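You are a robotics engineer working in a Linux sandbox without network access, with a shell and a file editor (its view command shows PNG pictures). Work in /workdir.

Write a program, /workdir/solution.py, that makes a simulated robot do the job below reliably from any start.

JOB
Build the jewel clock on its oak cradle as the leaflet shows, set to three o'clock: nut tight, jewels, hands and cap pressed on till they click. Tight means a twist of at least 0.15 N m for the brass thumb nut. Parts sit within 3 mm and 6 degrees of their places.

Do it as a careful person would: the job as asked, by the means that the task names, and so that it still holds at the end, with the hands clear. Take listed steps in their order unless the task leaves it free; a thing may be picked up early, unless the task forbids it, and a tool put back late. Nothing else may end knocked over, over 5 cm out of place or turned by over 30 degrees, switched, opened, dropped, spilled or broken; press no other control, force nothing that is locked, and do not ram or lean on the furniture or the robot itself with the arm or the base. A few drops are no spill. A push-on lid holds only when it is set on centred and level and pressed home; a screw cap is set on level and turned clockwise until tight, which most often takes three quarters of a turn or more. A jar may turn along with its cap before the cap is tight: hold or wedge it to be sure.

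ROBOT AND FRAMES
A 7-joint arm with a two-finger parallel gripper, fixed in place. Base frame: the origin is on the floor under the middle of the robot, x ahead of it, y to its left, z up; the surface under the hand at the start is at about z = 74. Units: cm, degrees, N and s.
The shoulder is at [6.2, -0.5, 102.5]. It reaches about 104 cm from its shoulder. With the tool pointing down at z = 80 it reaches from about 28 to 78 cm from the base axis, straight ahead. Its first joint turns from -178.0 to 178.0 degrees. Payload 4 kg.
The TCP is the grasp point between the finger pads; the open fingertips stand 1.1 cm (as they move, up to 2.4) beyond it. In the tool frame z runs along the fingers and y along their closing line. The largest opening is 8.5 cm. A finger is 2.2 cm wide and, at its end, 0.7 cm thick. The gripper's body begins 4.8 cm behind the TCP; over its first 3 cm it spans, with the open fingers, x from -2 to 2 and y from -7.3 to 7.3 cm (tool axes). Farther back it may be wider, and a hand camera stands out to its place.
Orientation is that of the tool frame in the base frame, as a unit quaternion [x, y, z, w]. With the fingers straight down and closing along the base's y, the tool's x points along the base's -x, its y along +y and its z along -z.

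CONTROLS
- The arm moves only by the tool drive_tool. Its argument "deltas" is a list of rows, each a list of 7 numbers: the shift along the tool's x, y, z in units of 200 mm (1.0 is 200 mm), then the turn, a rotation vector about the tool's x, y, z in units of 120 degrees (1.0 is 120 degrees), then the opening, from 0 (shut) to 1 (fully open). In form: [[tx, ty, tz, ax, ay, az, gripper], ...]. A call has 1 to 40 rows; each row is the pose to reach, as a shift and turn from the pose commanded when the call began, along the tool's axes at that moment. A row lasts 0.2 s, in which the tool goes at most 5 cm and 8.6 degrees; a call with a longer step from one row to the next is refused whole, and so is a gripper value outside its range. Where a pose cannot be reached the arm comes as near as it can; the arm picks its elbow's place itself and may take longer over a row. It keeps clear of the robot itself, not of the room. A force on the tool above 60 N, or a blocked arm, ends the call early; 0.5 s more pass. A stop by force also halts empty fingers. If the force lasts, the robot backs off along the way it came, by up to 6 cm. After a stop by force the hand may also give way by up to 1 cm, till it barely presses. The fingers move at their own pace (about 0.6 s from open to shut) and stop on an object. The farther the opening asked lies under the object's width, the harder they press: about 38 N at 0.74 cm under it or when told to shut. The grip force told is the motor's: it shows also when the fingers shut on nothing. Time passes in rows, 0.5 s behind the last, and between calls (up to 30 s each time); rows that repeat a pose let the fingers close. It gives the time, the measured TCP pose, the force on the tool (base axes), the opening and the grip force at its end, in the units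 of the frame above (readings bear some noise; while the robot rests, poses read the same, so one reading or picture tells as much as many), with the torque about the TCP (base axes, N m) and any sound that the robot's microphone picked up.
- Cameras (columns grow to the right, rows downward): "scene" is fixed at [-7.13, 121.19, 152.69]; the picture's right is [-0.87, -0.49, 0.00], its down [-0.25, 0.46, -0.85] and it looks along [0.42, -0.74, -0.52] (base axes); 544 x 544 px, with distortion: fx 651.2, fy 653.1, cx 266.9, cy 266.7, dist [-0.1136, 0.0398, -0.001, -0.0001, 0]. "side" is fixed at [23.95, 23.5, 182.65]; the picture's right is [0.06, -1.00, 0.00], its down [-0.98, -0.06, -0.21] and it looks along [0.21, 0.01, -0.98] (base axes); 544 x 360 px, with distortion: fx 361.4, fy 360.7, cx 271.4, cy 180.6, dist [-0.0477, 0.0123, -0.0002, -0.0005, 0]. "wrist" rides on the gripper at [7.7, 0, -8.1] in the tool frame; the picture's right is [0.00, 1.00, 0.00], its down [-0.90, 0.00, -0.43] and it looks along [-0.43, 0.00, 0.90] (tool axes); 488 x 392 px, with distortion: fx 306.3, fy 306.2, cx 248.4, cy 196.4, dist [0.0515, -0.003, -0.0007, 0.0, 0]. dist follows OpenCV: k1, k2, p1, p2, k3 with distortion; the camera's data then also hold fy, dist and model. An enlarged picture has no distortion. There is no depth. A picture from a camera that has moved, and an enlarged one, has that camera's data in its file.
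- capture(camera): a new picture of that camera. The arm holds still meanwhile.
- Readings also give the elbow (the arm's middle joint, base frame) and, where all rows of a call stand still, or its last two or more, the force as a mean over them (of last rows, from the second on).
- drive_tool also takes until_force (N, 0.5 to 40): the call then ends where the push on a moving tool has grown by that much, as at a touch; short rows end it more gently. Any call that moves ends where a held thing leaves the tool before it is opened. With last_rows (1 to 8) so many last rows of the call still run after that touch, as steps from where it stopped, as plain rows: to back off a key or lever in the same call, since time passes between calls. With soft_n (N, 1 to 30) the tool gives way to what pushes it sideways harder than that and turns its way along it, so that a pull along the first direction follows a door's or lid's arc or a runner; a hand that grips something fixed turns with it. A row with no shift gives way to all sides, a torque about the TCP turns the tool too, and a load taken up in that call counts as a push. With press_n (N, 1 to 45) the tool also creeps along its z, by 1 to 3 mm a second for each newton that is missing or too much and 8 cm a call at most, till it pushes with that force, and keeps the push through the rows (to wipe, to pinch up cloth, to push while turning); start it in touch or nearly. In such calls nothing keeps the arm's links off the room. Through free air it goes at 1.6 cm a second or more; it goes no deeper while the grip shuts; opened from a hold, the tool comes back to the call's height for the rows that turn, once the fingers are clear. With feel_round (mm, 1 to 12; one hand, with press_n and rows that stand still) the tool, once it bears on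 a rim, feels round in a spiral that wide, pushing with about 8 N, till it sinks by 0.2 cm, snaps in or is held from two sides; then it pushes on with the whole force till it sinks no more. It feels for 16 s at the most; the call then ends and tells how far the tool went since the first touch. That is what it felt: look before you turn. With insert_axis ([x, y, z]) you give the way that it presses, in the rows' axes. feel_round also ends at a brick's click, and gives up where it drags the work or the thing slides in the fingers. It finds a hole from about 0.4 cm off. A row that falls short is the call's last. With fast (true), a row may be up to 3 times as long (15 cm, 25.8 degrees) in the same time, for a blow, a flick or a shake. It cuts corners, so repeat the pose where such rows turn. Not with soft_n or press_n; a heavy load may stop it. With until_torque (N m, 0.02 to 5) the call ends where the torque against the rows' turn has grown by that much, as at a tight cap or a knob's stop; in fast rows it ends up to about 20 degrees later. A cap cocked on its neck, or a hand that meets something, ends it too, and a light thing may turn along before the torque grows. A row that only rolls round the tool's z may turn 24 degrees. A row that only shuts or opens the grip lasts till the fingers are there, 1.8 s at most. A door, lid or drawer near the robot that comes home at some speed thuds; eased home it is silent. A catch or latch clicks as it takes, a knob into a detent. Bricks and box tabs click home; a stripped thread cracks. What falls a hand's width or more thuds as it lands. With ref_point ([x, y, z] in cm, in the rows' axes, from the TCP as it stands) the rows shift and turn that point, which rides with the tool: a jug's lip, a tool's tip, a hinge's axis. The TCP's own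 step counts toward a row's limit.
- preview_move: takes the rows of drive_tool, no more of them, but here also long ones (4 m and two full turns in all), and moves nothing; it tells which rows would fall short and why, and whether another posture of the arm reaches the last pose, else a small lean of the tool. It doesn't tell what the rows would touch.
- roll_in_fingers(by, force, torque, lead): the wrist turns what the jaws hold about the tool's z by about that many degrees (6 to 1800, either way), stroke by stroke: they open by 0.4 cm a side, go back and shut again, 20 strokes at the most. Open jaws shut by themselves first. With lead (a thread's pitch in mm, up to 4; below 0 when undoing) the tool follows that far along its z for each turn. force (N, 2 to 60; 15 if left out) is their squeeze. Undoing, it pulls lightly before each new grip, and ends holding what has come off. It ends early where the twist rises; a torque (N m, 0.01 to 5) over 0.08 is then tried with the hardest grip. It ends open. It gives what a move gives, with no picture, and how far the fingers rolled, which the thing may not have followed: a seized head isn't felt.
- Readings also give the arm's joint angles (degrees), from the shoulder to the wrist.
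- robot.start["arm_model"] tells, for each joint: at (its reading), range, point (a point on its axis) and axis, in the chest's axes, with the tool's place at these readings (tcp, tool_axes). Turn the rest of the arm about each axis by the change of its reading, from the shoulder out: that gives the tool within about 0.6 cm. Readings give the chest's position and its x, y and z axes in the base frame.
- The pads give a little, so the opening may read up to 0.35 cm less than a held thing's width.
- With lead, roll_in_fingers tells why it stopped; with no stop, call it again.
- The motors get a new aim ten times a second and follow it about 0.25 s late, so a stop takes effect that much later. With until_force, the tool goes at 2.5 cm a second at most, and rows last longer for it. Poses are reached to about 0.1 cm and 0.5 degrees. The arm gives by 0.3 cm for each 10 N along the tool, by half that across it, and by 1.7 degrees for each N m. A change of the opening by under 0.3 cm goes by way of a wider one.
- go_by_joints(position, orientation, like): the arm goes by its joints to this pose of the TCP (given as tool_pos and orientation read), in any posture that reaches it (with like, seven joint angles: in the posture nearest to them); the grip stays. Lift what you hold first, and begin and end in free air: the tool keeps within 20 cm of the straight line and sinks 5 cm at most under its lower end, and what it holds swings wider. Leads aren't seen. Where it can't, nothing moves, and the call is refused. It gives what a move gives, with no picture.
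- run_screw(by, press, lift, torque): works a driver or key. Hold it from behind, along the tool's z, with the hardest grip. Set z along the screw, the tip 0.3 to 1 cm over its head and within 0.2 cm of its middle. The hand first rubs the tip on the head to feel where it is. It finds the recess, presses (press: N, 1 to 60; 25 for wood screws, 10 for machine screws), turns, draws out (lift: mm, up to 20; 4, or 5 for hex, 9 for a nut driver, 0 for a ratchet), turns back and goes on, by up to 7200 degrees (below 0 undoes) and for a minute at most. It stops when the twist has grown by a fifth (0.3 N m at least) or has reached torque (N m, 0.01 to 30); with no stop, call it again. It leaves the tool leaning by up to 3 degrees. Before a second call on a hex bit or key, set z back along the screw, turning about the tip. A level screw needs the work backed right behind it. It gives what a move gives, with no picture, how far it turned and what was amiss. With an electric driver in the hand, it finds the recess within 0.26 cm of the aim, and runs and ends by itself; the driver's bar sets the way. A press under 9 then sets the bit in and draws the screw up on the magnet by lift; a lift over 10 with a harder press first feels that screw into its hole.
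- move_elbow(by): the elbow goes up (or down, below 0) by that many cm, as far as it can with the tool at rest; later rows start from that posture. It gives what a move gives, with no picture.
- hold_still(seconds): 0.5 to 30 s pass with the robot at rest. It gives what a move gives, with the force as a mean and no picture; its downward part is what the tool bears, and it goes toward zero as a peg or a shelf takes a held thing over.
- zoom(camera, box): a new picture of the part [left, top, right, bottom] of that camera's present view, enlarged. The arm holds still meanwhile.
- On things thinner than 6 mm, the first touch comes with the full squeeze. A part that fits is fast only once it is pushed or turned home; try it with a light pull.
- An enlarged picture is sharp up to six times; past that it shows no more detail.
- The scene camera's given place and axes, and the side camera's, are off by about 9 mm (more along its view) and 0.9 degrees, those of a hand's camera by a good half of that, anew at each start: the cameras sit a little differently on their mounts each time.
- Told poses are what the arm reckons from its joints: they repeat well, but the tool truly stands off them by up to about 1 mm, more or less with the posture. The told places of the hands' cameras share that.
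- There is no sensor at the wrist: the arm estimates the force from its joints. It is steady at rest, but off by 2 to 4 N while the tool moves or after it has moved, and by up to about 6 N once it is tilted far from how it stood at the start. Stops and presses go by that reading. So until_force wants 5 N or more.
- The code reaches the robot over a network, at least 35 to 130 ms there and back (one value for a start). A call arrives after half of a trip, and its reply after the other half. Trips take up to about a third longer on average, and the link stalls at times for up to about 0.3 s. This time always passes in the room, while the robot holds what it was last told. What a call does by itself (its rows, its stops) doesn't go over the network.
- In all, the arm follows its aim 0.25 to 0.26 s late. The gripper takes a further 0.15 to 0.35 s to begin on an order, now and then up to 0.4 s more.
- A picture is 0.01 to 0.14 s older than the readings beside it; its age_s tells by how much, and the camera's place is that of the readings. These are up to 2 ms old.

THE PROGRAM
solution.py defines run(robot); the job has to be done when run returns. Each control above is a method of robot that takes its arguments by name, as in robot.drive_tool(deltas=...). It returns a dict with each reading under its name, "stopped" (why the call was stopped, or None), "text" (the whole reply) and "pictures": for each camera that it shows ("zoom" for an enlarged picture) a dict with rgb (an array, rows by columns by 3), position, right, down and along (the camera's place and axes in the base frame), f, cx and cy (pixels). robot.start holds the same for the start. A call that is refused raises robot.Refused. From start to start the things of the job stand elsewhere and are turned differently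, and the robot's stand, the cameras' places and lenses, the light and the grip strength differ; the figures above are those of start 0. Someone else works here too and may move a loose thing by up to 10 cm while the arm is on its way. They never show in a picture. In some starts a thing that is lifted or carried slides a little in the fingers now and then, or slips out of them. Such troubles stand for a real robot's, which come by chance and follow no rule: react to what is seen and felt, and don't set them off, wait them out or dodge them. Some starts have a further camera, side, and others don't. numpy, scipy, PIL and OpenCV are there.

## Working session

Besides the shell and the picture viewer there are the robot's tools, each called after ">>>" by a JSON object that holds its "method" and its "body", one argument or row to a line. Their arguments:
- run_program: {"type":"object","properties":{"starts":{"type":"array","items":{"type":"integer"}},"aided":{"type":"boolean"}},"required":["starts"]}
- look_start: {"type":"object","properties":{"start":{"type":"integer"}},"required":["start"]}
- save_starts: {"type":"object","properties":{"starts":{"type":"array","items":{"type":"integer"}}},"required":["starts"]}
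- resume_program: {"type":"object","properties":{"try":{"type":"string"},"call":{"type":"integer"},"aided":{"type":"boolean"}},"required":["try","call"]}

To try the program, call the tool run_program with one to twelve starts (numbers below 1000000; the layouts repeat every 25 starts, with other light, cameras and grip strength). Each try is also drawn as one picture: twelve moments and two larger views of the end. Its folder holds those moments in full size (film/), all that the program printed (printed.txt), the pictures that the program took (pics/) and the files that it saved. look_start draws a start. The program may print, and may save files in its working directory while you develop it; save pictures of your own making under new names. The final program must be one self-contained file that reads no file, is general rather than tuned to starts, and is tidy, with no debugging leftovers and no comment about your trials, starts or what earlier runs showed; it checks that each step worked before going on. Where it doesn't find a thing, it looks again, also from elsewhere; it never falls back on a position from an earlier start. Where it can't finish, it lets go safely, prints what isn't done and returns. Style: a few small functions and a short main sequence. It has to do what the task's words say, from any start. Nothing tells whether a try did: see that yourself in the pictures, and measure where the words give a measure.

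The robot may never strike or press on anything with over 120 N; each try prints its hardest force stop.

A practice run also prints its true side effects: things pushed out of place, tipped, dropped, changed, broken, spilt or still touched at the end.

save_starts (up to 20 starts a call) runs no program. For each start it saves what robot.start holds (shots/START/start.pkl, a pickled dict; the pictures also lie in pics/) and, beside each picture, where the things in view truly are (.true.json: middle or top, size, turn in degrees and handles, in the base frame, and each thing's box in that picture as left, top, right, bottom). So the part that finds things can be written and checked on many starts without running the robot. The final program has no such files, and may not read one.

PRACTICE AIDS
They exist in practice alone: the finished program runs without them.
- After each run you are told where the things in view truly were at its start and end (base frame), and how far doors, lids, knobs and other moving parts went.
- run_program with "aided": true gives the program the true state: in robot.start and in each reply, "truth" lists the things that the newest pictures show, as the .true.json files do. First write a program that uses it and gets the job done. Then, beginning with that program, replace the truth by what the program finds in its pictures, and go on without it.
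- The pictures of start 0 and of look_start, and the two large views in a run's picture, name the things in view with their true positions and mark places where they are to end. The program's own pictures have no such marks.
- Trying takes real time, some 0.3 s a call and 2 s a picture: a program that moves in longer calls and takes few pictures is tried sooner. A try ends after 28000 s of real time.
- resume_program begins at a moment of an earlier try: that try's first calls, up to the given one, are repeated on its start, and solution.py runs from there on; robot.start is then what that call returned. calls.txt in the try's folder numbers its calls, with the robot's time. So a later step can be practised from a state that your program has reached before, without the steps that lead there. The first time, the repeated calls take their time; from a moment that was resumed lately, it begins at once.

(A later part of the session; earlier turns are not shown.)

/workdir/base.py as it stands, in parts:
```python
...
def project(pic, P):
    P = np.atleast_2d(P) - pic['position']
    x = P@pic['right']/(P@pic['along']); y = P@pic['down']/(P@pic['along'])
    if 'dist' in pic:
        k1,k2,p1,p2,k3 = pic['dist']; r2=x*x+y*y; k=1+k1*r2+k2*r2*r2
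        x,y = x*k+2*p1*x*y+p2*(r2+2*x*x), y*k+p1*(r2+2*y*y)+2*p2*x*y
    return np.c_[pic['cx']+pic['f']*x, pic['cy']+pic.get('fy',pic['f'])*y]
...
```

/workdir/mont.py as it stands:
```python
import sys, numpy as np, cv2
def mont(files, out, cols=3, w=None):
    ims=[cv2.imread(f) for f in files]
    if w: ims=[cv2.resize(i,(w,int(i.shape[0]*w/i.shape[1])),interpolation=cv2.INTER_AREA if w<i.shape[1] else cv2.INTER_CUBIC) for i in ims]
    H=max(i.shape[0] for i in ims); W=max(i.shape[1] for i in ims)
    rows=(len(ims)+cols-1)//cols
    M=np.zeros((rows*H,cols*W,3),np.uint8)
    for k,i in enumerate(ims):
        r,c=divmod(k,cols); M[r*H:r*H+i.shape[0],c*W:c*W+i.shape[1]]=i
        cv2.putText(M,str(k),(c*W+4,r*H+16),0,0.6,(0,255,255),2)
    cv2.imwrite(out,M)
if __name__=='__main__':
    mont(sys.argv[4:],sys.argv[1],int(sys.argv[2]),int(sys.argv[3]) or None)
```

```bash
cd /workdir; d=$(ls -d runs/* | tail -1); cat $d/printed.txt; python3 mont.py v/a.png 4 0 $d/pics/*zoom.png
```

```text
[48.3  0.4 75.7] [46.37470673  0.4        86.3858075 ] [27.1, 21.8, 34.3, 126.1, -33.7, 23.9, -146.7]
[35.5 22.2 74.8] [33.83264712 21.23735337 85.4858075 ] [68.3, 18.0, 35.9, 135.7, -32.5, 16.7, -155.3]
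[37.1 55.9 74.4] [35.86244534 54.42513979 85.0858075 ] [86.4, 48.6, 43.7, 83.6, -40.8, 47.9, -162.7]
[43. 47. 76.] [40.58850853 44.12609638 86.1891424 ] [75.5, 35.3, 33.8, 107.8, -50.8, 23.7, -137.1]
[47.7 58.7 78.5] [43.46898345 53.65767082 91.54435737] [80.8, 42.6, 43.4, 84.7, -42.1, 41.8, -155.0]
[47.7 58.7 80.5] [42.07726531 51.99908574 92.20318104] [82.4, 35.5, 38.7, 100.5, -53.6, 22.3, -140.4]
[62.9 42.  75.7] [61.91948604 41.4339     92.196     ] [46.3, 71.2, 83.2, 20.2, -76.9, 105.2, -175.5]
[62.9 42.  75.7] [58.42528658 39.416523   87.31674989] [76.8, 70.3, 89.0, 87.8, -87.2, 71.2, -136.1]
[62.9 49.5 75.7] [59.65100633 47.62419263 85.8891424 ] [75.9, 74.5, 88.0, 72.7, -86.3, 70.5, -151.2]
[56. 19. 77.] [56.2266 19.     89.712 ] [57.6, 65.9, 90.7, 81.9, -66.3, 93.9, -154.9]
[66. 19. 77.] [62.92877109 19.         89.3374975 ] [59.4, 68.1, 92.6, 85.6, -75.2, 80.8, -152.4]
[70. 19. 75.] [67.15070356 19.         85.47734441] [57.7, 73.0, 90.4, 85.0, -82.4, 74.1, -151.3]
[68.5 11.  75. ] [65.65070356 11.         85.47734441] [53.1, 70.5, 89.8, 93.7, -83.9, 73.3, -137.6]
[66. -1. 75.] [63.15070356 -1.         85.47734441] [42.2, 66.7, 88.1, 101.5, -85.1, 73.4, -118.8]
```

View /workdir/v/a.png

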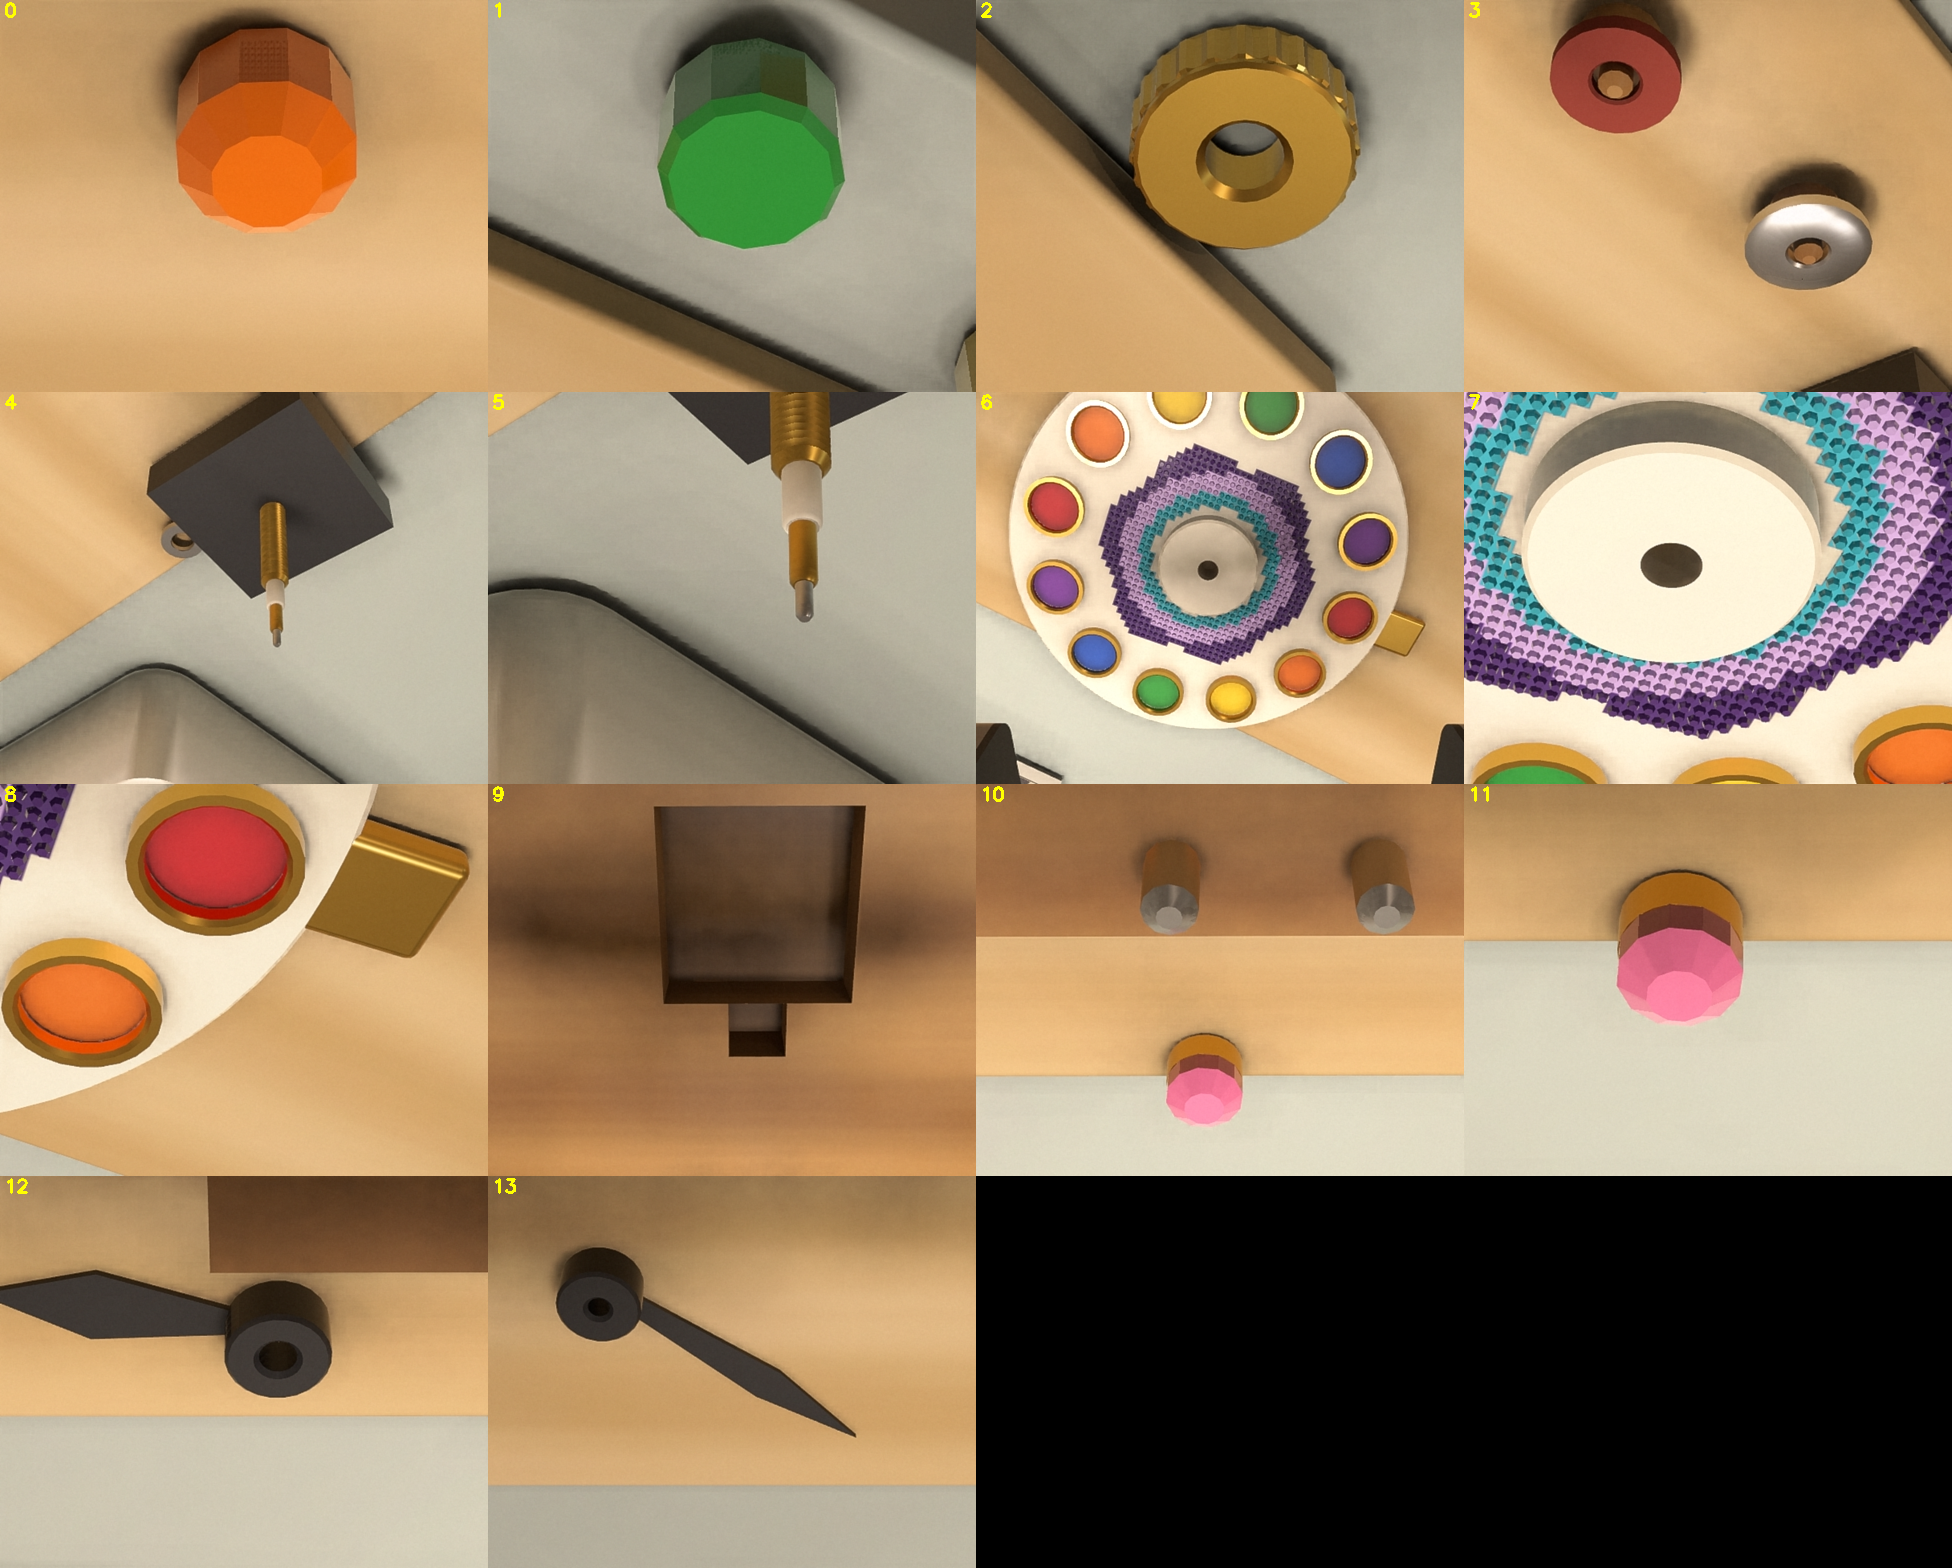

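```bash
cd /workdir
python3 - <<'E'
import pickle,numpy as np,cv2
from base import project
from mont import mont
fs=[]
for s in range(12):
    d=pickle.load(open(f'shots/{s}/start.pkl','rb'))
    pic=max([d['pictures'][c] for c in d['pictures'] if c!='wrist'],key=lambda p:-p['along'][2])
    xs=np.arange(110,-20,-0.3); ys=np.arange(105,-45,-0.3)
    X,Y=np.meshgrid(xs,ys,indexing='ij')
    uv=project(pic,np.c_[X.ravel(),Y.ravel(),np.full(X.size,74.9)]).reshape(*X.shape,2).astype(np.float32)
    im=cv2.remap(pic['rgb'],uv[...,0],uv[...,1],cv2.INTER_LINEAR)[...,::-1].copy()
    c=(int(105/0.3),int(104/0.3))
    for r in (25,55,72): cv2.circle(im,c,int(r/0.3),(0,0,255),1)
    sc=d['pictures']['scene']; p=sc['position']+sc['along']*(75-sc['position'][2])/sc['along'][2]
    cv2.circle(im,(int((105-p[1])/.3),int((110-p[0])/.3)),4,(255,0,255),-1)
    cv2.imwrite(f'v/t{s}.png',im); fs.append(f'v/t{s}.png')
    w=d['pictures']['wrist']
    from scipy.spatial.transform import Rotation as Rot
    R=Rot.from_quat(d['orientation'])
    print(s,R.inv().apply(w['position']-d['tool_pos']).round(2),R.inv().apply(w['along']).round(3),R.inv().apply(w['right']).round(3),w['f'],w['cx'],w['cy'],w['dist'],w['rgb'].shape)
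mont(fs,'v/a.png',4)
E
```

```text
0 [ 7.69  0.06 -8.19] [-0.43  -0.001  0.903] [-0.001  1.     0.001] 306.3 248.4 196.4 [ 0.0515 -0.003  -0.0007  0.      0.    ] (392, 488, 3)
1 [ 7.65  0.08 -8.17] [-0.43  -0.002  0.903] [-0.003  1.     0.001] 306.3 248.4 196.4 [ 0.0515 -0.003  -0.0007  0.      0.    ] (392, 488, 3)
2 [ 7.62  0.02 -8.19] [-0.431 -0.     0.902] [-0.001  1.     0.   ] 306.3 248.4 196.4 [ 0.0515 -0.003  -0.0007  0.      0.    ] (392, 488, 3)
3 [ 7.75  0.03 -8.19] [-0.429 -0.001  0.903] [-0.002  1.     0.   ] 306.3 248.4 196.4 [ 0.0515 -0.003  -0.0007  0.      0.    ] (392, 488, 3)
4 [ 7.65 -0.02 -8.19] [-0.432  0.001  0.902] [ 0.     1.    -0.001] 306.3 248.4 196.4 [ 0.0515 -0.003  -0.0007  0.      0.    ] (392, 488, 3)
5 [ 7.7  -0.05 -8.21] [-0.429  0.     0.903] [-0.002  1.    -0.001] 306.3 248.4 196.4 [ 0.0515 -0.003  -0.0007  0.      0.    ] (392, 488, 3)
6 [ 7.73  0.01 -8.21] [-0.428 -0.001  0.904] [-0.001  1.     0.001] 306.3 248.4 196.4 [ 0.0515 -0.003  -0.0007  0.      0.    ] (392, 488, 3)
7 [ 7.77  0.   -8.2 ] [-0.43   0.002  0.903] [ 0.001  1.    -0.001] 306.3 248.4 196.4 [ 0.0515 -0.003  -0.0007  0.      0.    ] (392, 488, 3)
8 [ 7.62 -0.05 -8.18] [-0.43   0.001  0.903] [-0.001  1.    -0.001] 306.3 248.4 196.4 [ 0.0515 -0.003  -0.0007  0.      0.    ] (392, 488, 3)
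9 [ 7.68 -0.08 -8.24] [-0.43   0.     0.902] [0.001 1.    0.   ] 306.3 248.4 196.4 [ 0.0515 -0.003  -0.0007  0.      0.    ] (392, 488, 3)
10 [ 7.76  0.01 -8.19] [-0.431  0.003  0.902] [ 0.     1.    -0.003] 306.3 248.4 196.4 [ 0.0515 -0.003  -0.0007  0.      0.    ] (392, 488, 3)
11 [ 7.61 -0.05 -8.21] [-0.431 -0.     0.903] [-0.002  1.    -0.   ] 306.3 248.4 196.4 [ 0.0515 -0.003  -0.0007  0.      0.    ] (392, 488, 3)
```

View /workdir/v/a.png

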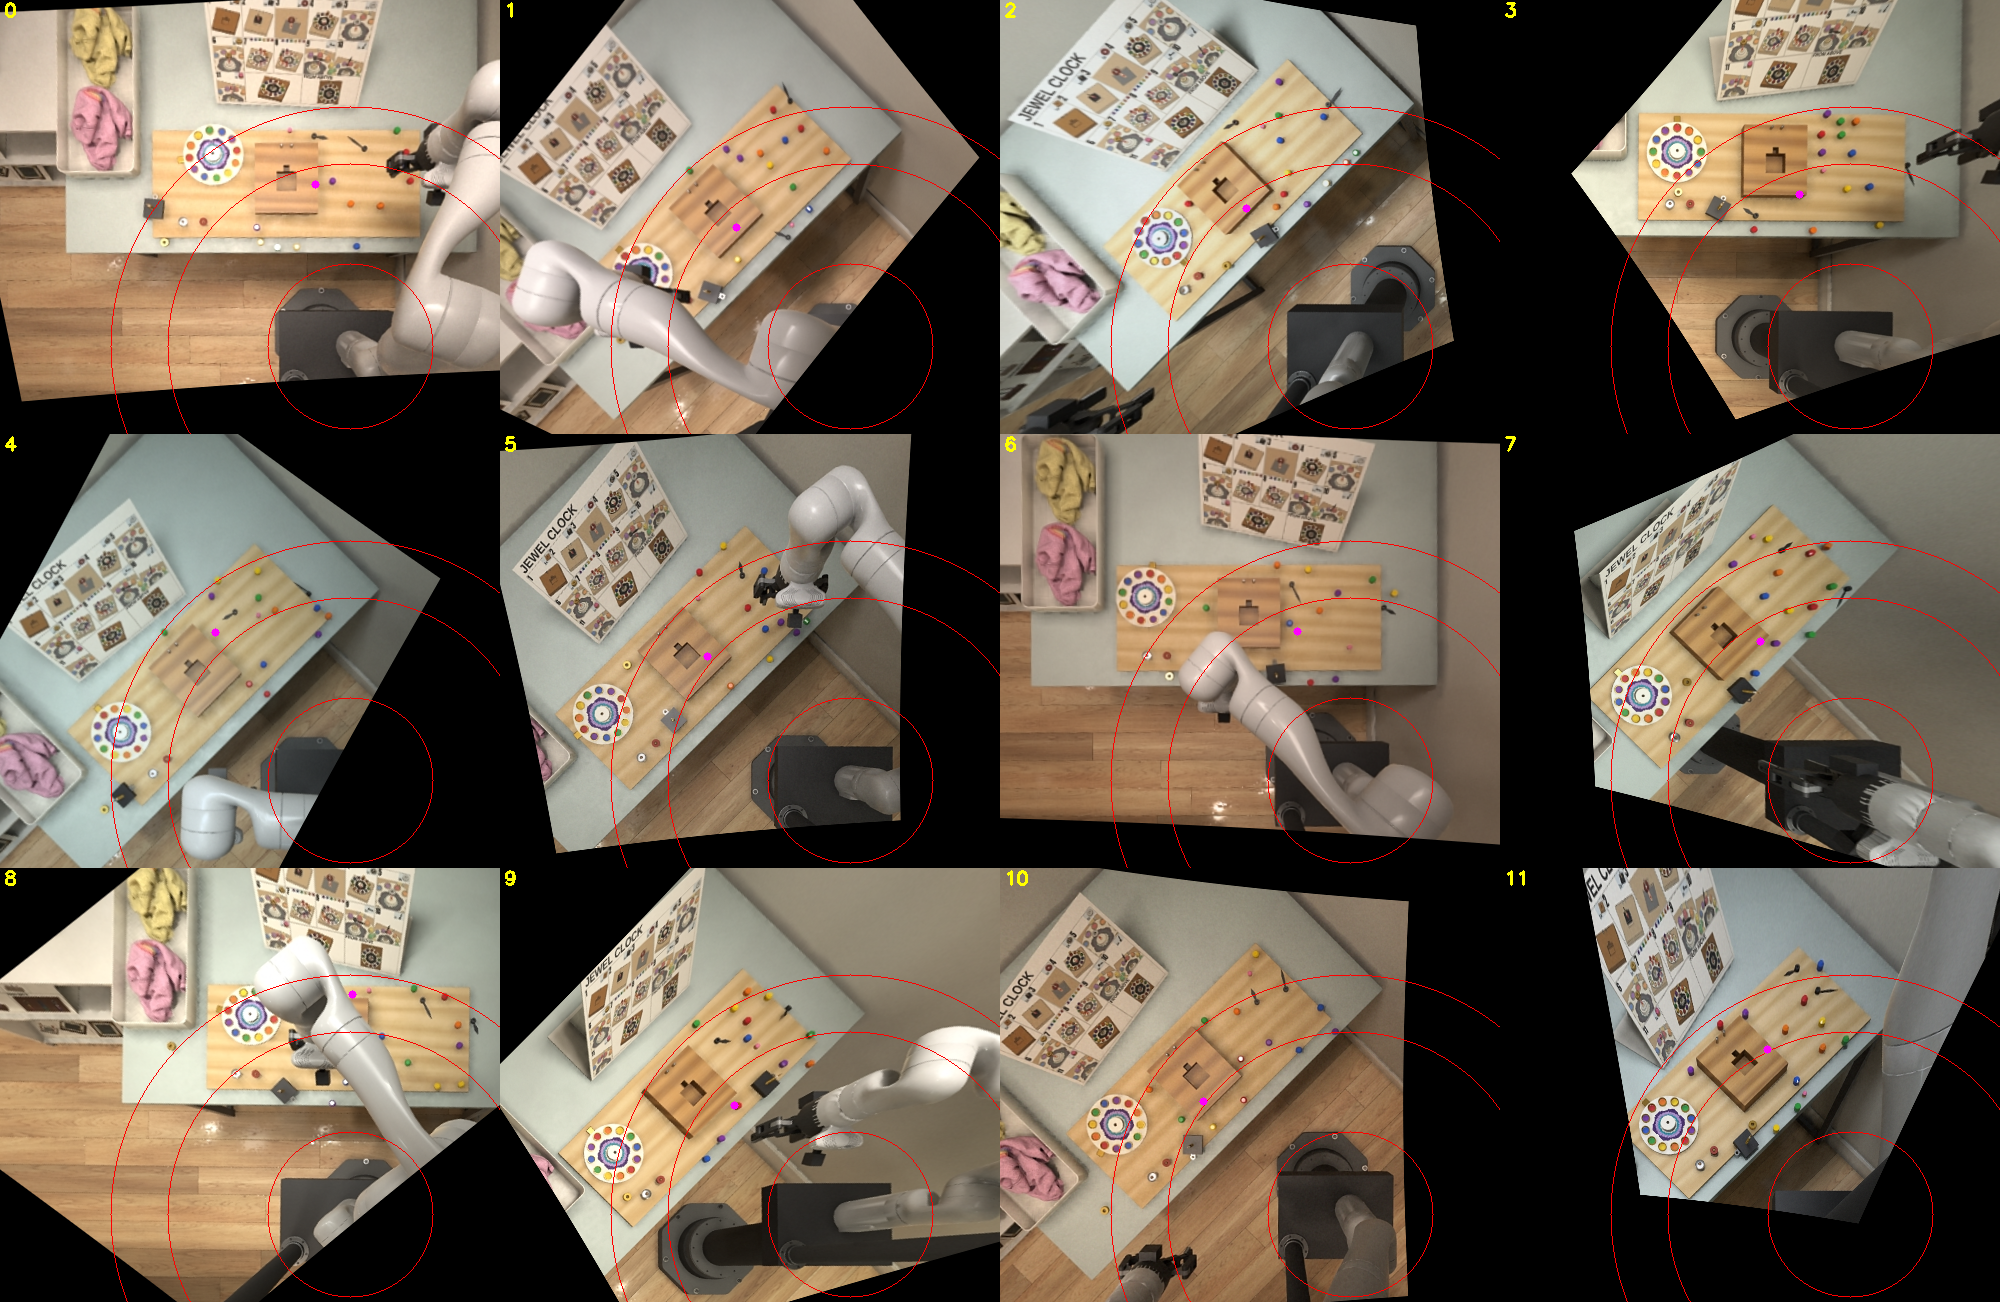

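```bash
cd /workdir; cat > base.py <<'E'
import numpy as np, cv2, pickle
from scipy.spatial.transform import Rotation as Rot
np.set_printoptions(precision=3, suppress=True, linewidth=160)
DOWN = np.diag([1., -1, -1])
def rot(v): return Rot.from_rotvec(v, degrees=True).as_matrix()
def rotvec(R): return Rot.from_matrix(R).as_rotvec(degrees=True)
def rz(a): return rot([0, 0, a])
def wrap(a): return (a + 180) % 360 - 180
def bearing(v): return np.degrees(np.arctan2(v[1], v[0]))
def azimuth(p): return bearing(np.array(p[:2]) - [6, 0])
def aim(heading, lean=0.0): return rz(heading) @ rot([0, -lean, 0]) @ DOWN
def split(R):
    z = -R[:, 2]; ax = np.cross([0, 0, 1], z); n = np.linalg.norm(ax)
    tilt = ax / n * np.degrees(np.arctan2(n, z[2])) if n > 1e-9 else np.zeros(3)
    return tilt, bearing(rot(-tilt) @ R[:, 0])
LOG=[]
class Arm:
    def __init__(s, robot):
        s.r = robot; s.read(robot.start); s.g = 1.0
    def read(s, o):
        s.last = o; s.p = np.array(o['tool_pos'], float); s.R = Rot.from_quat(o['orientation']).as_matrix(); return o
    def rows(s, rows, **kw):
        return s.read(s.r.drive_tool(deltas=[[float(x) for x in r] for r in rows], **kw))
    def go(s, p=None, R=None, g=None, v=4.0, w=7.0, hold=1, **kw):
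        p = s.p if p is None else np.array(p, float); R = s.R if R is None else R; s.g = s.g if g is None else g
        while True:
            (t0, h0), (t1, h1) = split(s.R), split(R)
            a0 = azimuth(s.p); a1 = a0 + wrap(azimuth(p) - a0)
            h0, h1 = a0 + wrap(h0 - a0), a1 + wrap(h1 - a1)
            n = max(1, int(np.ceil(max(np.linalg.norm(p - s.p) / v, (abs(h1 - h0) + np.linalg.norm(t1 - t0)) / w))))
            m = min(n, 24)
            rows = [[*(s.R.T @ (p - s.p) * k / 20), *(rotvec(s.R.T @ rot(t0 + (t1 - t0) * k) @ aim(h0 + (h1 - h0) * k)) / 120), s.g] for k in np.arange(1, m + 1) / n]
            o = s.rows(rows + [rows[-1]] * (hold if m == n else 0), **kw)
            if o['stopped']: print('stopped', o['stopped'])
            if m == n or o['stopped']: return o
    def shot(s, P=None, half=None, box=None, tag=''):
        if P is not None:
            c = s.p + s.R @ [7.7, 0, -8.2]; q = s.R.T @ (np.array(P) - c)
            d = q @ [-.43, 0, .903]; u = 248.4 + 306.3 * q[1] / d; v = 196.4 + 306.3 * (q @ [-.903, 0, -.43]) / d
            h = np.clip(half / d * 306, 33, 196); w = h * 488 / 392
            u = np.clip(u, w, 488 - w); v = np.clip(v, h, 392 - h); box = [u - w, v - h, u + w, v + h]
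        o = s.r.capture(camera='wrist') if box is None else s.r.zoom(camera='wrist', box=[float(b) for b in box])
        pic = dict(list(o['pictures'].values())[0]); pic.update(p=s.p, R=s.R, tag=tag, q=s.last['joint angles'], w=s.last['grip_width'], keys=list(o))
        LOG.append(pic); return pic
    def look(s, P, half, heading, lean=0, d=20, up=0.2, tag='', safe=92):
        R = aim(heading, lean); P = np.array(P, float)
        t = P - R @ (np.array([7.7, 0, -8.2]) + d * np.array([-.43, 0, .903]) + up * d * np.array([.903, 0, .43]))
        if s.p[2] < safe - .5: s.go([*s.p[:2], safe], hold=0)
        s.go([*t[:2], max(t[2], safe)], R, hold=2)
        if t[2] < safe: s.go(t, R, hold=2)
        print(tag, 'err', s.p - t, rotvec(s.R @ R.T), s.last['joint angles'])
        return s.shot(P, half, tag=tag)
def dump(): pickle.dump(LOG, open('log.pkl', 'wb'))
def project(pic, P):
    P = np.atleast_2d(P) - pic['position']
    x = P@pic['right']/(P@pic['along']); y = P@pic['down']/(P@pic['along'])
    if 'dist' in pic:
        k1,k2,p1,p2,k3 = pic['dist']; r2=x*x+y*y; k=1+k1*r2+k2*r2*r2
        x,y = x*k+2*p1*x*y+p2*(r2+2*x*x), y*k+p1*(r2+2*y*y)+2*p2*x*y
    return np.c_[pic['cx']+pic['f']*x, pic['cy']+pic.get('fy',pic['f'])*y]
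E
cat > x1.py <<'E'
def run(robot):
    a = Arm(robot)
    C=np.array([56,19,77.5]); az=azimuth(C)
    R=aim(az)
    o=a.read(robot.go_by_joints(position=[54,19,100], orientation=[float(x) for x in Rot.from_matrix(R).as_quat()], like=[az,25,0,80,0,70,0]))
    print(o['text'])
    for h,l,d in [(0,0,32),(70,0,30),(140,0,32),(-70,0,30),(-140,0,32),(0,25,30),(0,-20,30),(90,30,30),(-90,30,30)]:
        a.look(C,13,az+h,l,d,tag='cradle')
        a.shot(C,5,tag='pocket')
    a.go([40,50,100],aim(56)); 
    for h,l,d in [(0,0,20),(100,0,20),(-100,0,20),(0,-25,20)]:
        a.look([43,47,76],5,52+h,l,d,tag='ring')
    a.go([50,-3,88],aim(0)); 
    a.shot(tag='fing')
    a.shot(box=[40,220,200,350],tag='fing'); a.shot(box=[300,220,460,350],tag='fing')
    a.go(g=0.3,hold=5); a.shot(tag='fing');a.shot(box=[160,170,340,315],tag='fing')
    a.go(g=0,hold=5); a.shot(tag='fing');a.shot(box=[190,170,310,270],tag='fing')
    robot.zoom(camera='scene',box=[250,100,400,250])
    # small steps
    for k in range(6):
        p=a.p.copy(); a.go(p+[0.03,0,0],hold=1); print('step',a.p-p)
    for k in range(6):
        p=a.p.copy(); a.go(p+[0,-0.05,0],hold=1); print('step',a.p-p)
    dump()
E
cat base.py x1.py > solution.py
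```

```text
(no output)
```

>>> {"method": "run_program", "body": {
  "starts": [0]
}}

```text
start 0: the program ran to its end; ended at 101 s after 70 calls; force stops 0; side effects: none; picture: runs/006_start0/film.png
truly, at the start (base frame, cm): black clock movement middle [47.7, 58.7, 78.5], turned -95.0 degrees; red rubber ring middle [43.0, 44.0, 76.1], turned -90.0 degrees; cream clock face middle [62.9, 42.0, 75.7], turned 9.0 degrees; silver washer middle [43.0, 50.0, 76.1], turned -90.0 degrees; brass thumb nut middle [37.1, 55.9, 74.4], turned -55.0 degrees; red jewel middle [63.4, -15.9, 75.7], turned -130.0 degrees; orange jewel middle [47.7, -8.4, 75.7], turned -103.0 degrees; yellow jewel middle [37.0, 27.2, 74.8], turned -175.0 degrees; green jewel middle [69.9, -13.3, 75.7], turned -29.0 degrees; blue jewel middle [59.5, -15.9, 75.7], turned 106.0 degrees; purple jewel middle [41.3, 28.2, 75.7], turned -153.0 degrees; red jewel middle [55.0, -17.2, 75.7], turned 173.0 degrees; orange jewel middle [48.3, 0.4, 75.7], turned -13.0 degrees; yellow jewel middle [35.7, 16.4, 74.8], turned 34.0 degrees; green jewel middle [35.5, 22.2, 74.8], turned -125.0 degrees; blue jewel middle [35.8, -1.5, 74.8], turned 3.0 degrees
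truly, at the end (base frame, cm): black clock movement middle [47.7, 58.7, 78.5], turned -95.0 degrees; red rubber ring middle [43.0, 44.0, 76.1], turned -90.0 degrees; cream clock face middle [62.9, 42.0, 75.7], turned 9.0 degrees; silver washer middle [43.0, 50.0, 76.1], turned -90.0 degrees; brass thumb nut middle [37.1, 55.9, 74.4], turned -55.0 degrees; red jewel middle [63.4, -15.9, 75.7], turned -130.0 degrees; orange jewel middle [47.7, -8.4, 75.7], turned -103.0 degrees; yellow jewel middle [37.0, 27.2, 74.8], turned -175.0 degrees; green jewel middle [69.9, -13.3, 75.7], turned -29.0 degrees; blue jewel middle [59.5, -15.9, 75.7], turned 106.0 degrees; purple jewel middle [41.3, 28.2, 75.7], turned -153.0 degrees; red jewel middle [55.0, -17.2, 75.7], turned 173.0 degrees; orange jewel middle [48.3, 0.4, 75.7], turned -13.0 degrees; yellow jewel middle [35.7, 16.4, 74.8], turned 34.0 degrees; green jewel middle [35.5, 22.2, 74.8], turned -125.0 degrees; blue jewel middle [35.8, -1.5, 74.8], turned 3.0 degrees
clock: 8.7
tool_pos: [54.03, 19.01, 100.05]
orientation: [0.984, 0.181, 0.0, -0.001]
force: [0.4, 1.8, -1.6]
wrist_torque: [0.0, -0.04, 0.04]
grip_width: 8.53
gripper_force: 0.1
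joint angles: [23.4, 30.2, 3.4, 74.3, -1.8, 75.5, 0.8]
elbow: [25.6, 7.9, 138.8]
chest position: [-0.0, -0.0, 102.49]
chest axes: [[1.0, 0.0, 0.0], [0.0, 1.0, 0.0], [0.0, 0.0, 1.0]]
cradle err [-0.032 -0.04  -0.068] [0.113 0.021 0.039] [22.5, 32.8, 3.5, 68.2, -2.0, 79.0, 1.6]
cradle err [ 0.027  0.078 -0.02 ] [-0.08  -0.082 -0.158] [14.6, 33.7, -10.9, 71.0, 6.4, 75.8, 65.5]
cradle err [-0.015 -0.062  0.062] [-0.17 -0.32  0.08] [6.1, 34.9, -28.0, 68.5, 16.1, 80.1, 128.4]
cradle err [0.052 0.035 0.01 ] [-0.2   -0.161  0.267] [32.9, 33.7, 21.3, 71.9, -11.6, 76.5, -61.1]
cradle err [-0.003  0.025 -0.008] [ 0.099  0.058 -0.137] [40.4, 34.9, 37.3, 70.0, -20.6, 81.5, -124.5]
cradle err [-0.023 -0.037  0.064] [-0.129  0.07  -0.05 ] [26.5, 8.3, 6.7, 119.1, -2.4, 27.8, 2.5]
cradle err [-1.073 -0.426 -0.12 ] [ 1.371 -3.256  0.134] [21.9, 62.2, 8.8, 18.2, -7.5, 116.3, 1.9]
cradle err [-0.03  -0.009  0.085] [-0.47   0.223 -0.224] [-15.2, 46.8, -21.7, 62.0, -12.1, 84.0, 111.3]
cradle err [ 0.     0.029 -0.105] [ 0.035 -0.255  0.268] [65.9, 48.8, 41.9, 64.2, -0.9, 82.3, -102.4]
ring err [-0.03   0.037 -0.05 ] [-0.208 -0.357 -0.202] [53.8, 43.7, 3.5, 73.5, -2.3, 62.7, 1.6]
ring err [ 0.025  0.003 -0.   ] [ 0.306 -0.194 -0.017] [39.5, 49.8, -20.8, 64.4, 16.9, 68.2, 92.4]
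ring err [-0.035 -0.085  0.03 ] [ 0.     0.    -0.158] [65.7, 49.1, 24.6, 65.5, -19.7, 69.3, -89.9]
ring err [-1.09  -0.2    3.909] [ -0.242 -11.611 -24.415] [52.3, 71.7, 0.9, 8.7, -1.2, 117.6, -26.4]
step [0. 0. 0.]
step [ 0.07  0.05 -0.01]
step [0. 0. 0.]
step [0. 0. 0.]
step [0. 0. 0.]
step [ 0.14 -0.06  0.02]
step [0.   0.   0.01]
step [ 0.    0.   -0.01]
step [-0.03 -0.14  0.01]
step [ 0.    0.   -0.01]
step [ 0.05 -0.09  0.01]
step [-0.01  0.01  0.  ]
```

```bash
cd /workdir; d=$(ls -d runs/* | tail -1); ls $d; python3 mont.py v/a.png 6 325 $(ls $d/pics/*.png | grep -v 000_)
```

```text
calls.txt
film
film.png
log.pkl
pics
printed.txt
solution.py
```

View /workdir/v/a.png

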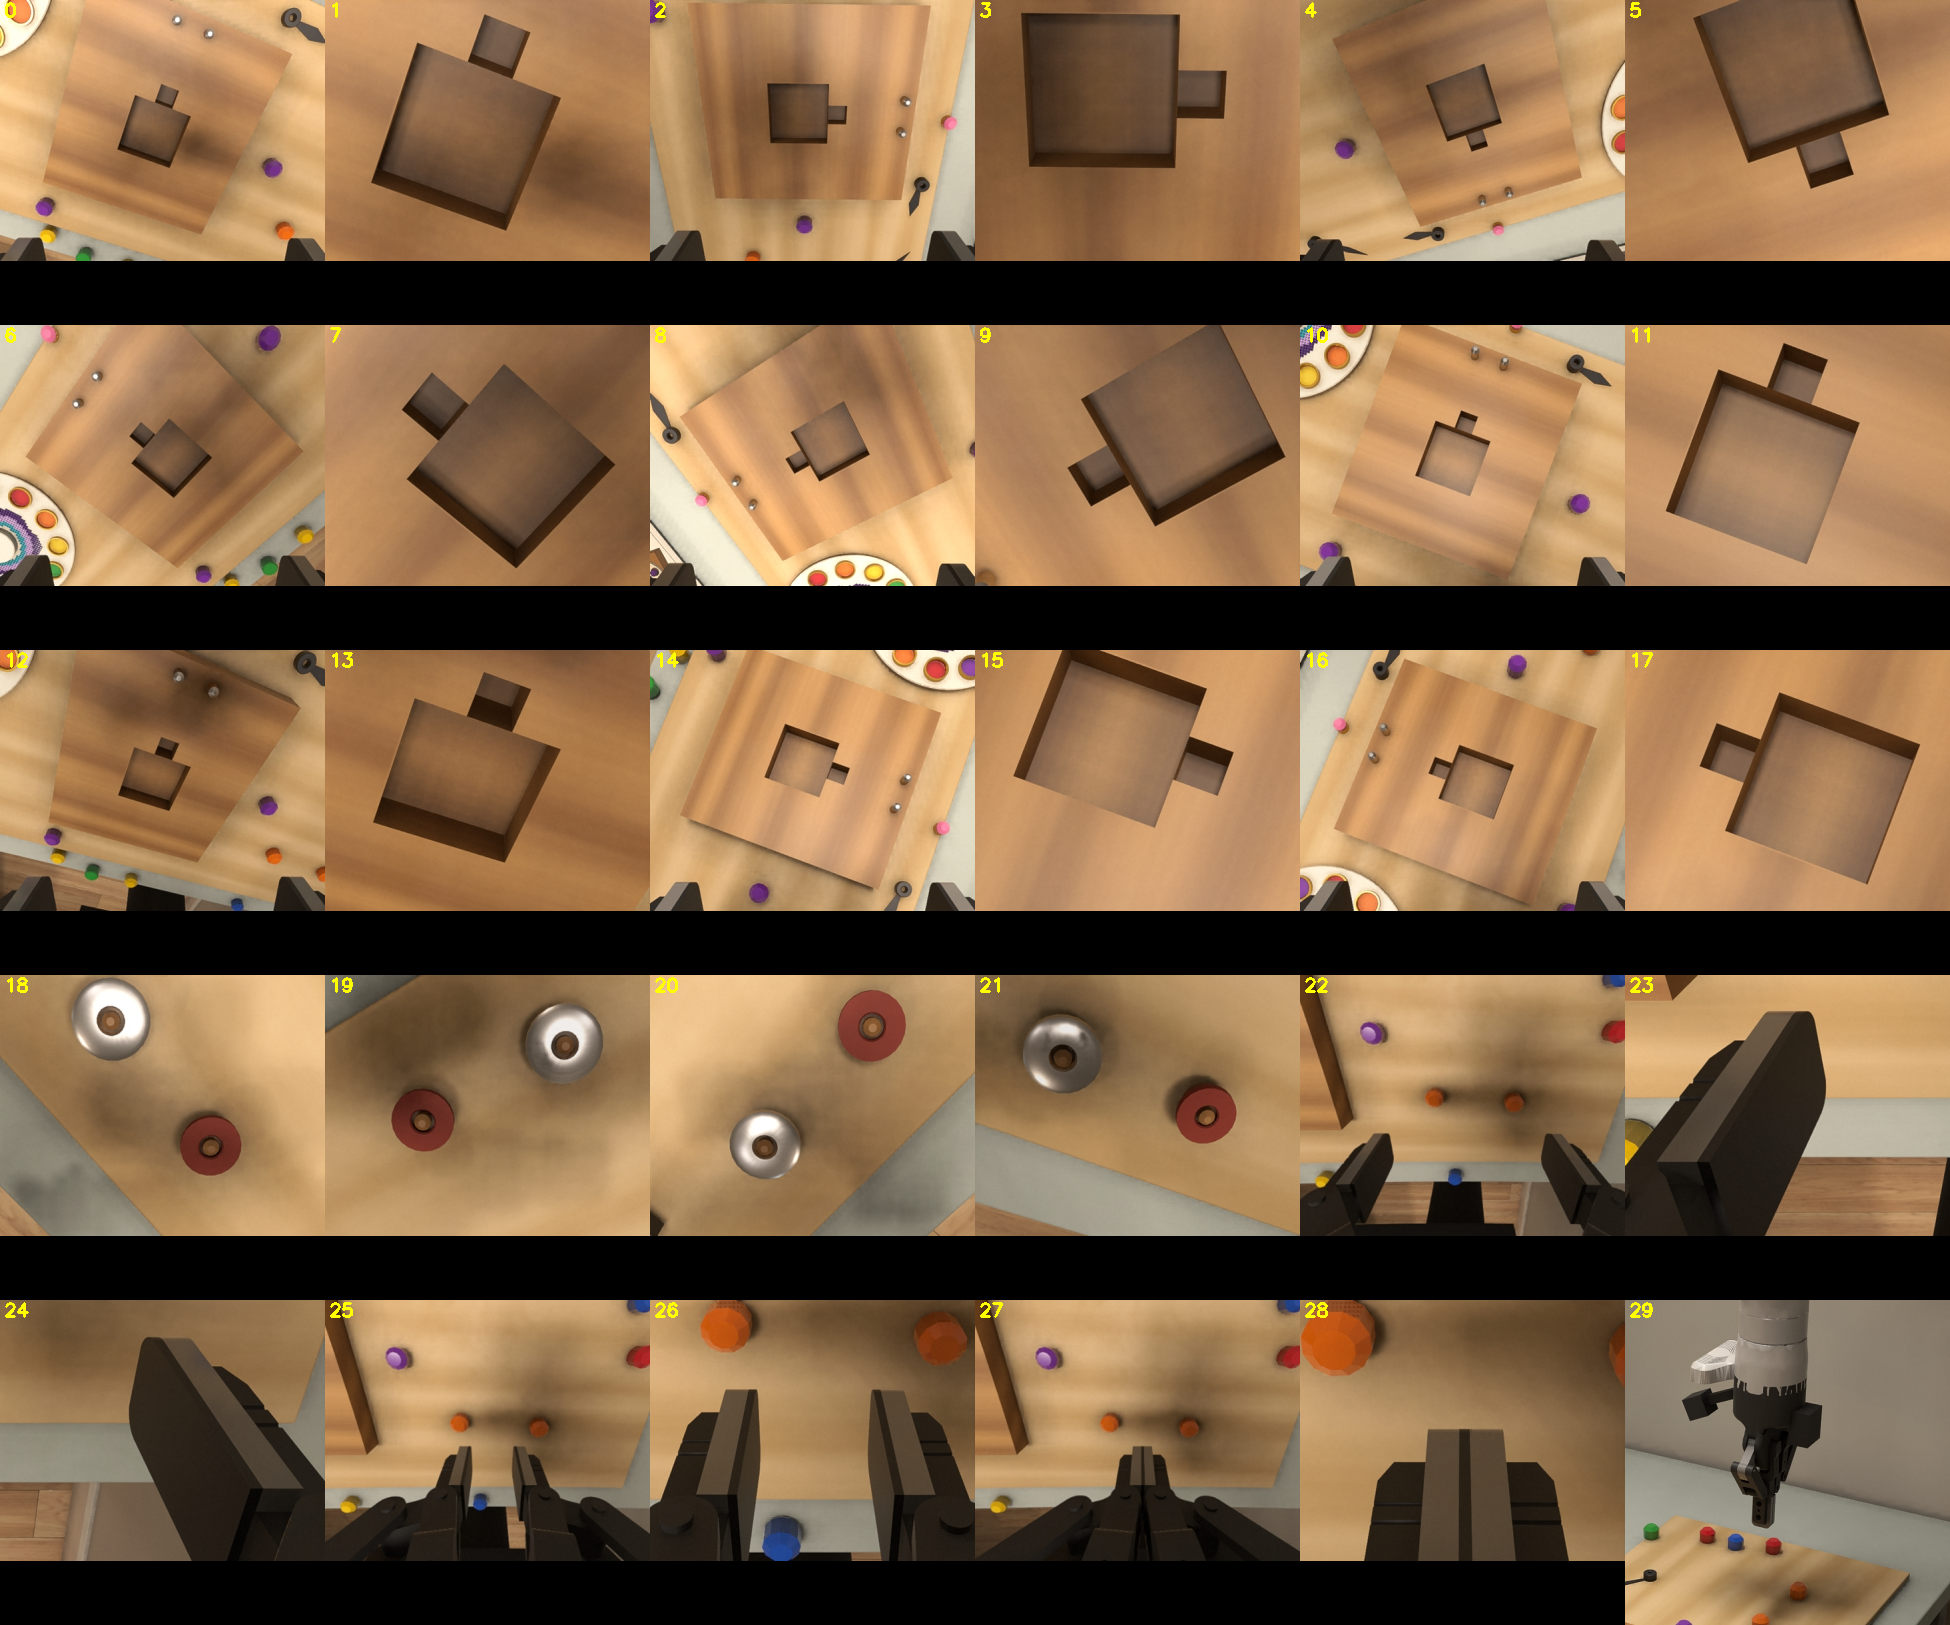

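```bash
cd /workdir; python3 - <<'E'
from base import *
L=pickle.load(open('runs/006_start0/log.pkl','rb'))
A=np.array([[0,1,0],[-.903,0,-.43],[-.43,0,.903]]).T
for p in L[::2]:
    M=np.c_[p['right'],p['down'],p['along']]
    print(p['tag'],p['R'].T@(p['position']-p['p']), rotvec(p['R'].T@M@A.T), p['f'],p['cx'],p['cy'],p['age_s'])
print(L[0]['keys'])
E
cat > x1.py <<'E'
def run(robot):
    a = Arm(robot)
    C=np.array([56,19,77.5]); az=azimuth(C)
    R=aim(az)
    o=a.read(robot.go_by_joints(position=[54,19,100], orientation=[float(x) for x in Rot.from_matrix(R).as_quat()], like=[az,25,0,80,0,70,0]))
    a.go([56,19,84],aim(0),hold=3)
    box=[160,80,330,216]
    pic=a.shot(box=box,tag='s'); p0=a.p.copy(); c0=pic['position']
    for d in [(0.03,0,0)]*6+[(0,0.03,0)]*6+[(-0.05,0,0)]*3+[(0,0,0)]*2:
        a.rows([[*(np.array(d)/20),0,0,0,1]]*2)
        pic=a.shot(box=box,tag='s'); print(d,a.p-p0,pic['position']-c0,a.last['joint angles'])
    dump()
E
cat base.py x1.py > solution.py
```

```text
cradle [ 7.74  -0.045 -8.227] [-0.027 -0.018  0.101] 488.6 243.6 291.0 0.042
cradle [ 7.769 -0.    -8.181] [-0.02  -0.082 -0.059] 459.6 244.8 284.1 0.024
cradle [ 7.688  0.062 -8.198] [0.032 0.087 0.009] 489.8 242.5 293.6 0.039
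cradle [ 7.631 -0.052 -8.196] [-0.046  0.026  0.019] 460.1 243.1 283.5 0.016
cradle [ 7.62  -0.005 -8.178] [ 0.009 -0.021 -0.029] 489.4 244.7 291.5 0.041
cradle [ 7.767 -0.044 -8.148] [-0.013 -0.057  0.051] 460.2 244.9 286.0 0.025
cradle [ 7.731 -0.054 -8.198] [ 0.001 -0.078  0.039] 454.3 243.7 278.4 0.032
cradle [ 7.771  0.047 -8.131] [ 0.058 -0.085  0.104] 460.0 242.4 286.5 0.033
cradle [ 7.666 -0.052 -8.215] [-0.101 -0.069  0.05 ] 458.1 241.8 285.1 0.021
ring [ 7.78  -0.026 -8.223] [0.03  0.01  0.029] 787.5 245.7 350.0 0.037
ring [ 7.687 -0.07  -8.17 ] [-0.028 -0.075  0.005] 790.8 247.5 350.8 0.038
fing [ 7.719 -0.055 -8.184] [-0.044 -0.082  0.054] 306.3 248.4 196.4 0.016
fing [ 7.719 -0.065 -8.184] [-0.056 -0.069  0.042] 933.4 -148.7 -70.7 0.047
fing [ 7.709 -0.028 -8.184] [ 0.045 -0.057  0.036] 831.8 239.6 71.7 0.037
fing [ 7.709 -0.028 -8.184] [ 0.046 -0.057  0.03 ] 1201.1 237.6 103.5 0.045
['stopped', 'text', '1.60 times; it has an f, cx and cy of its own', 'pictures']
```

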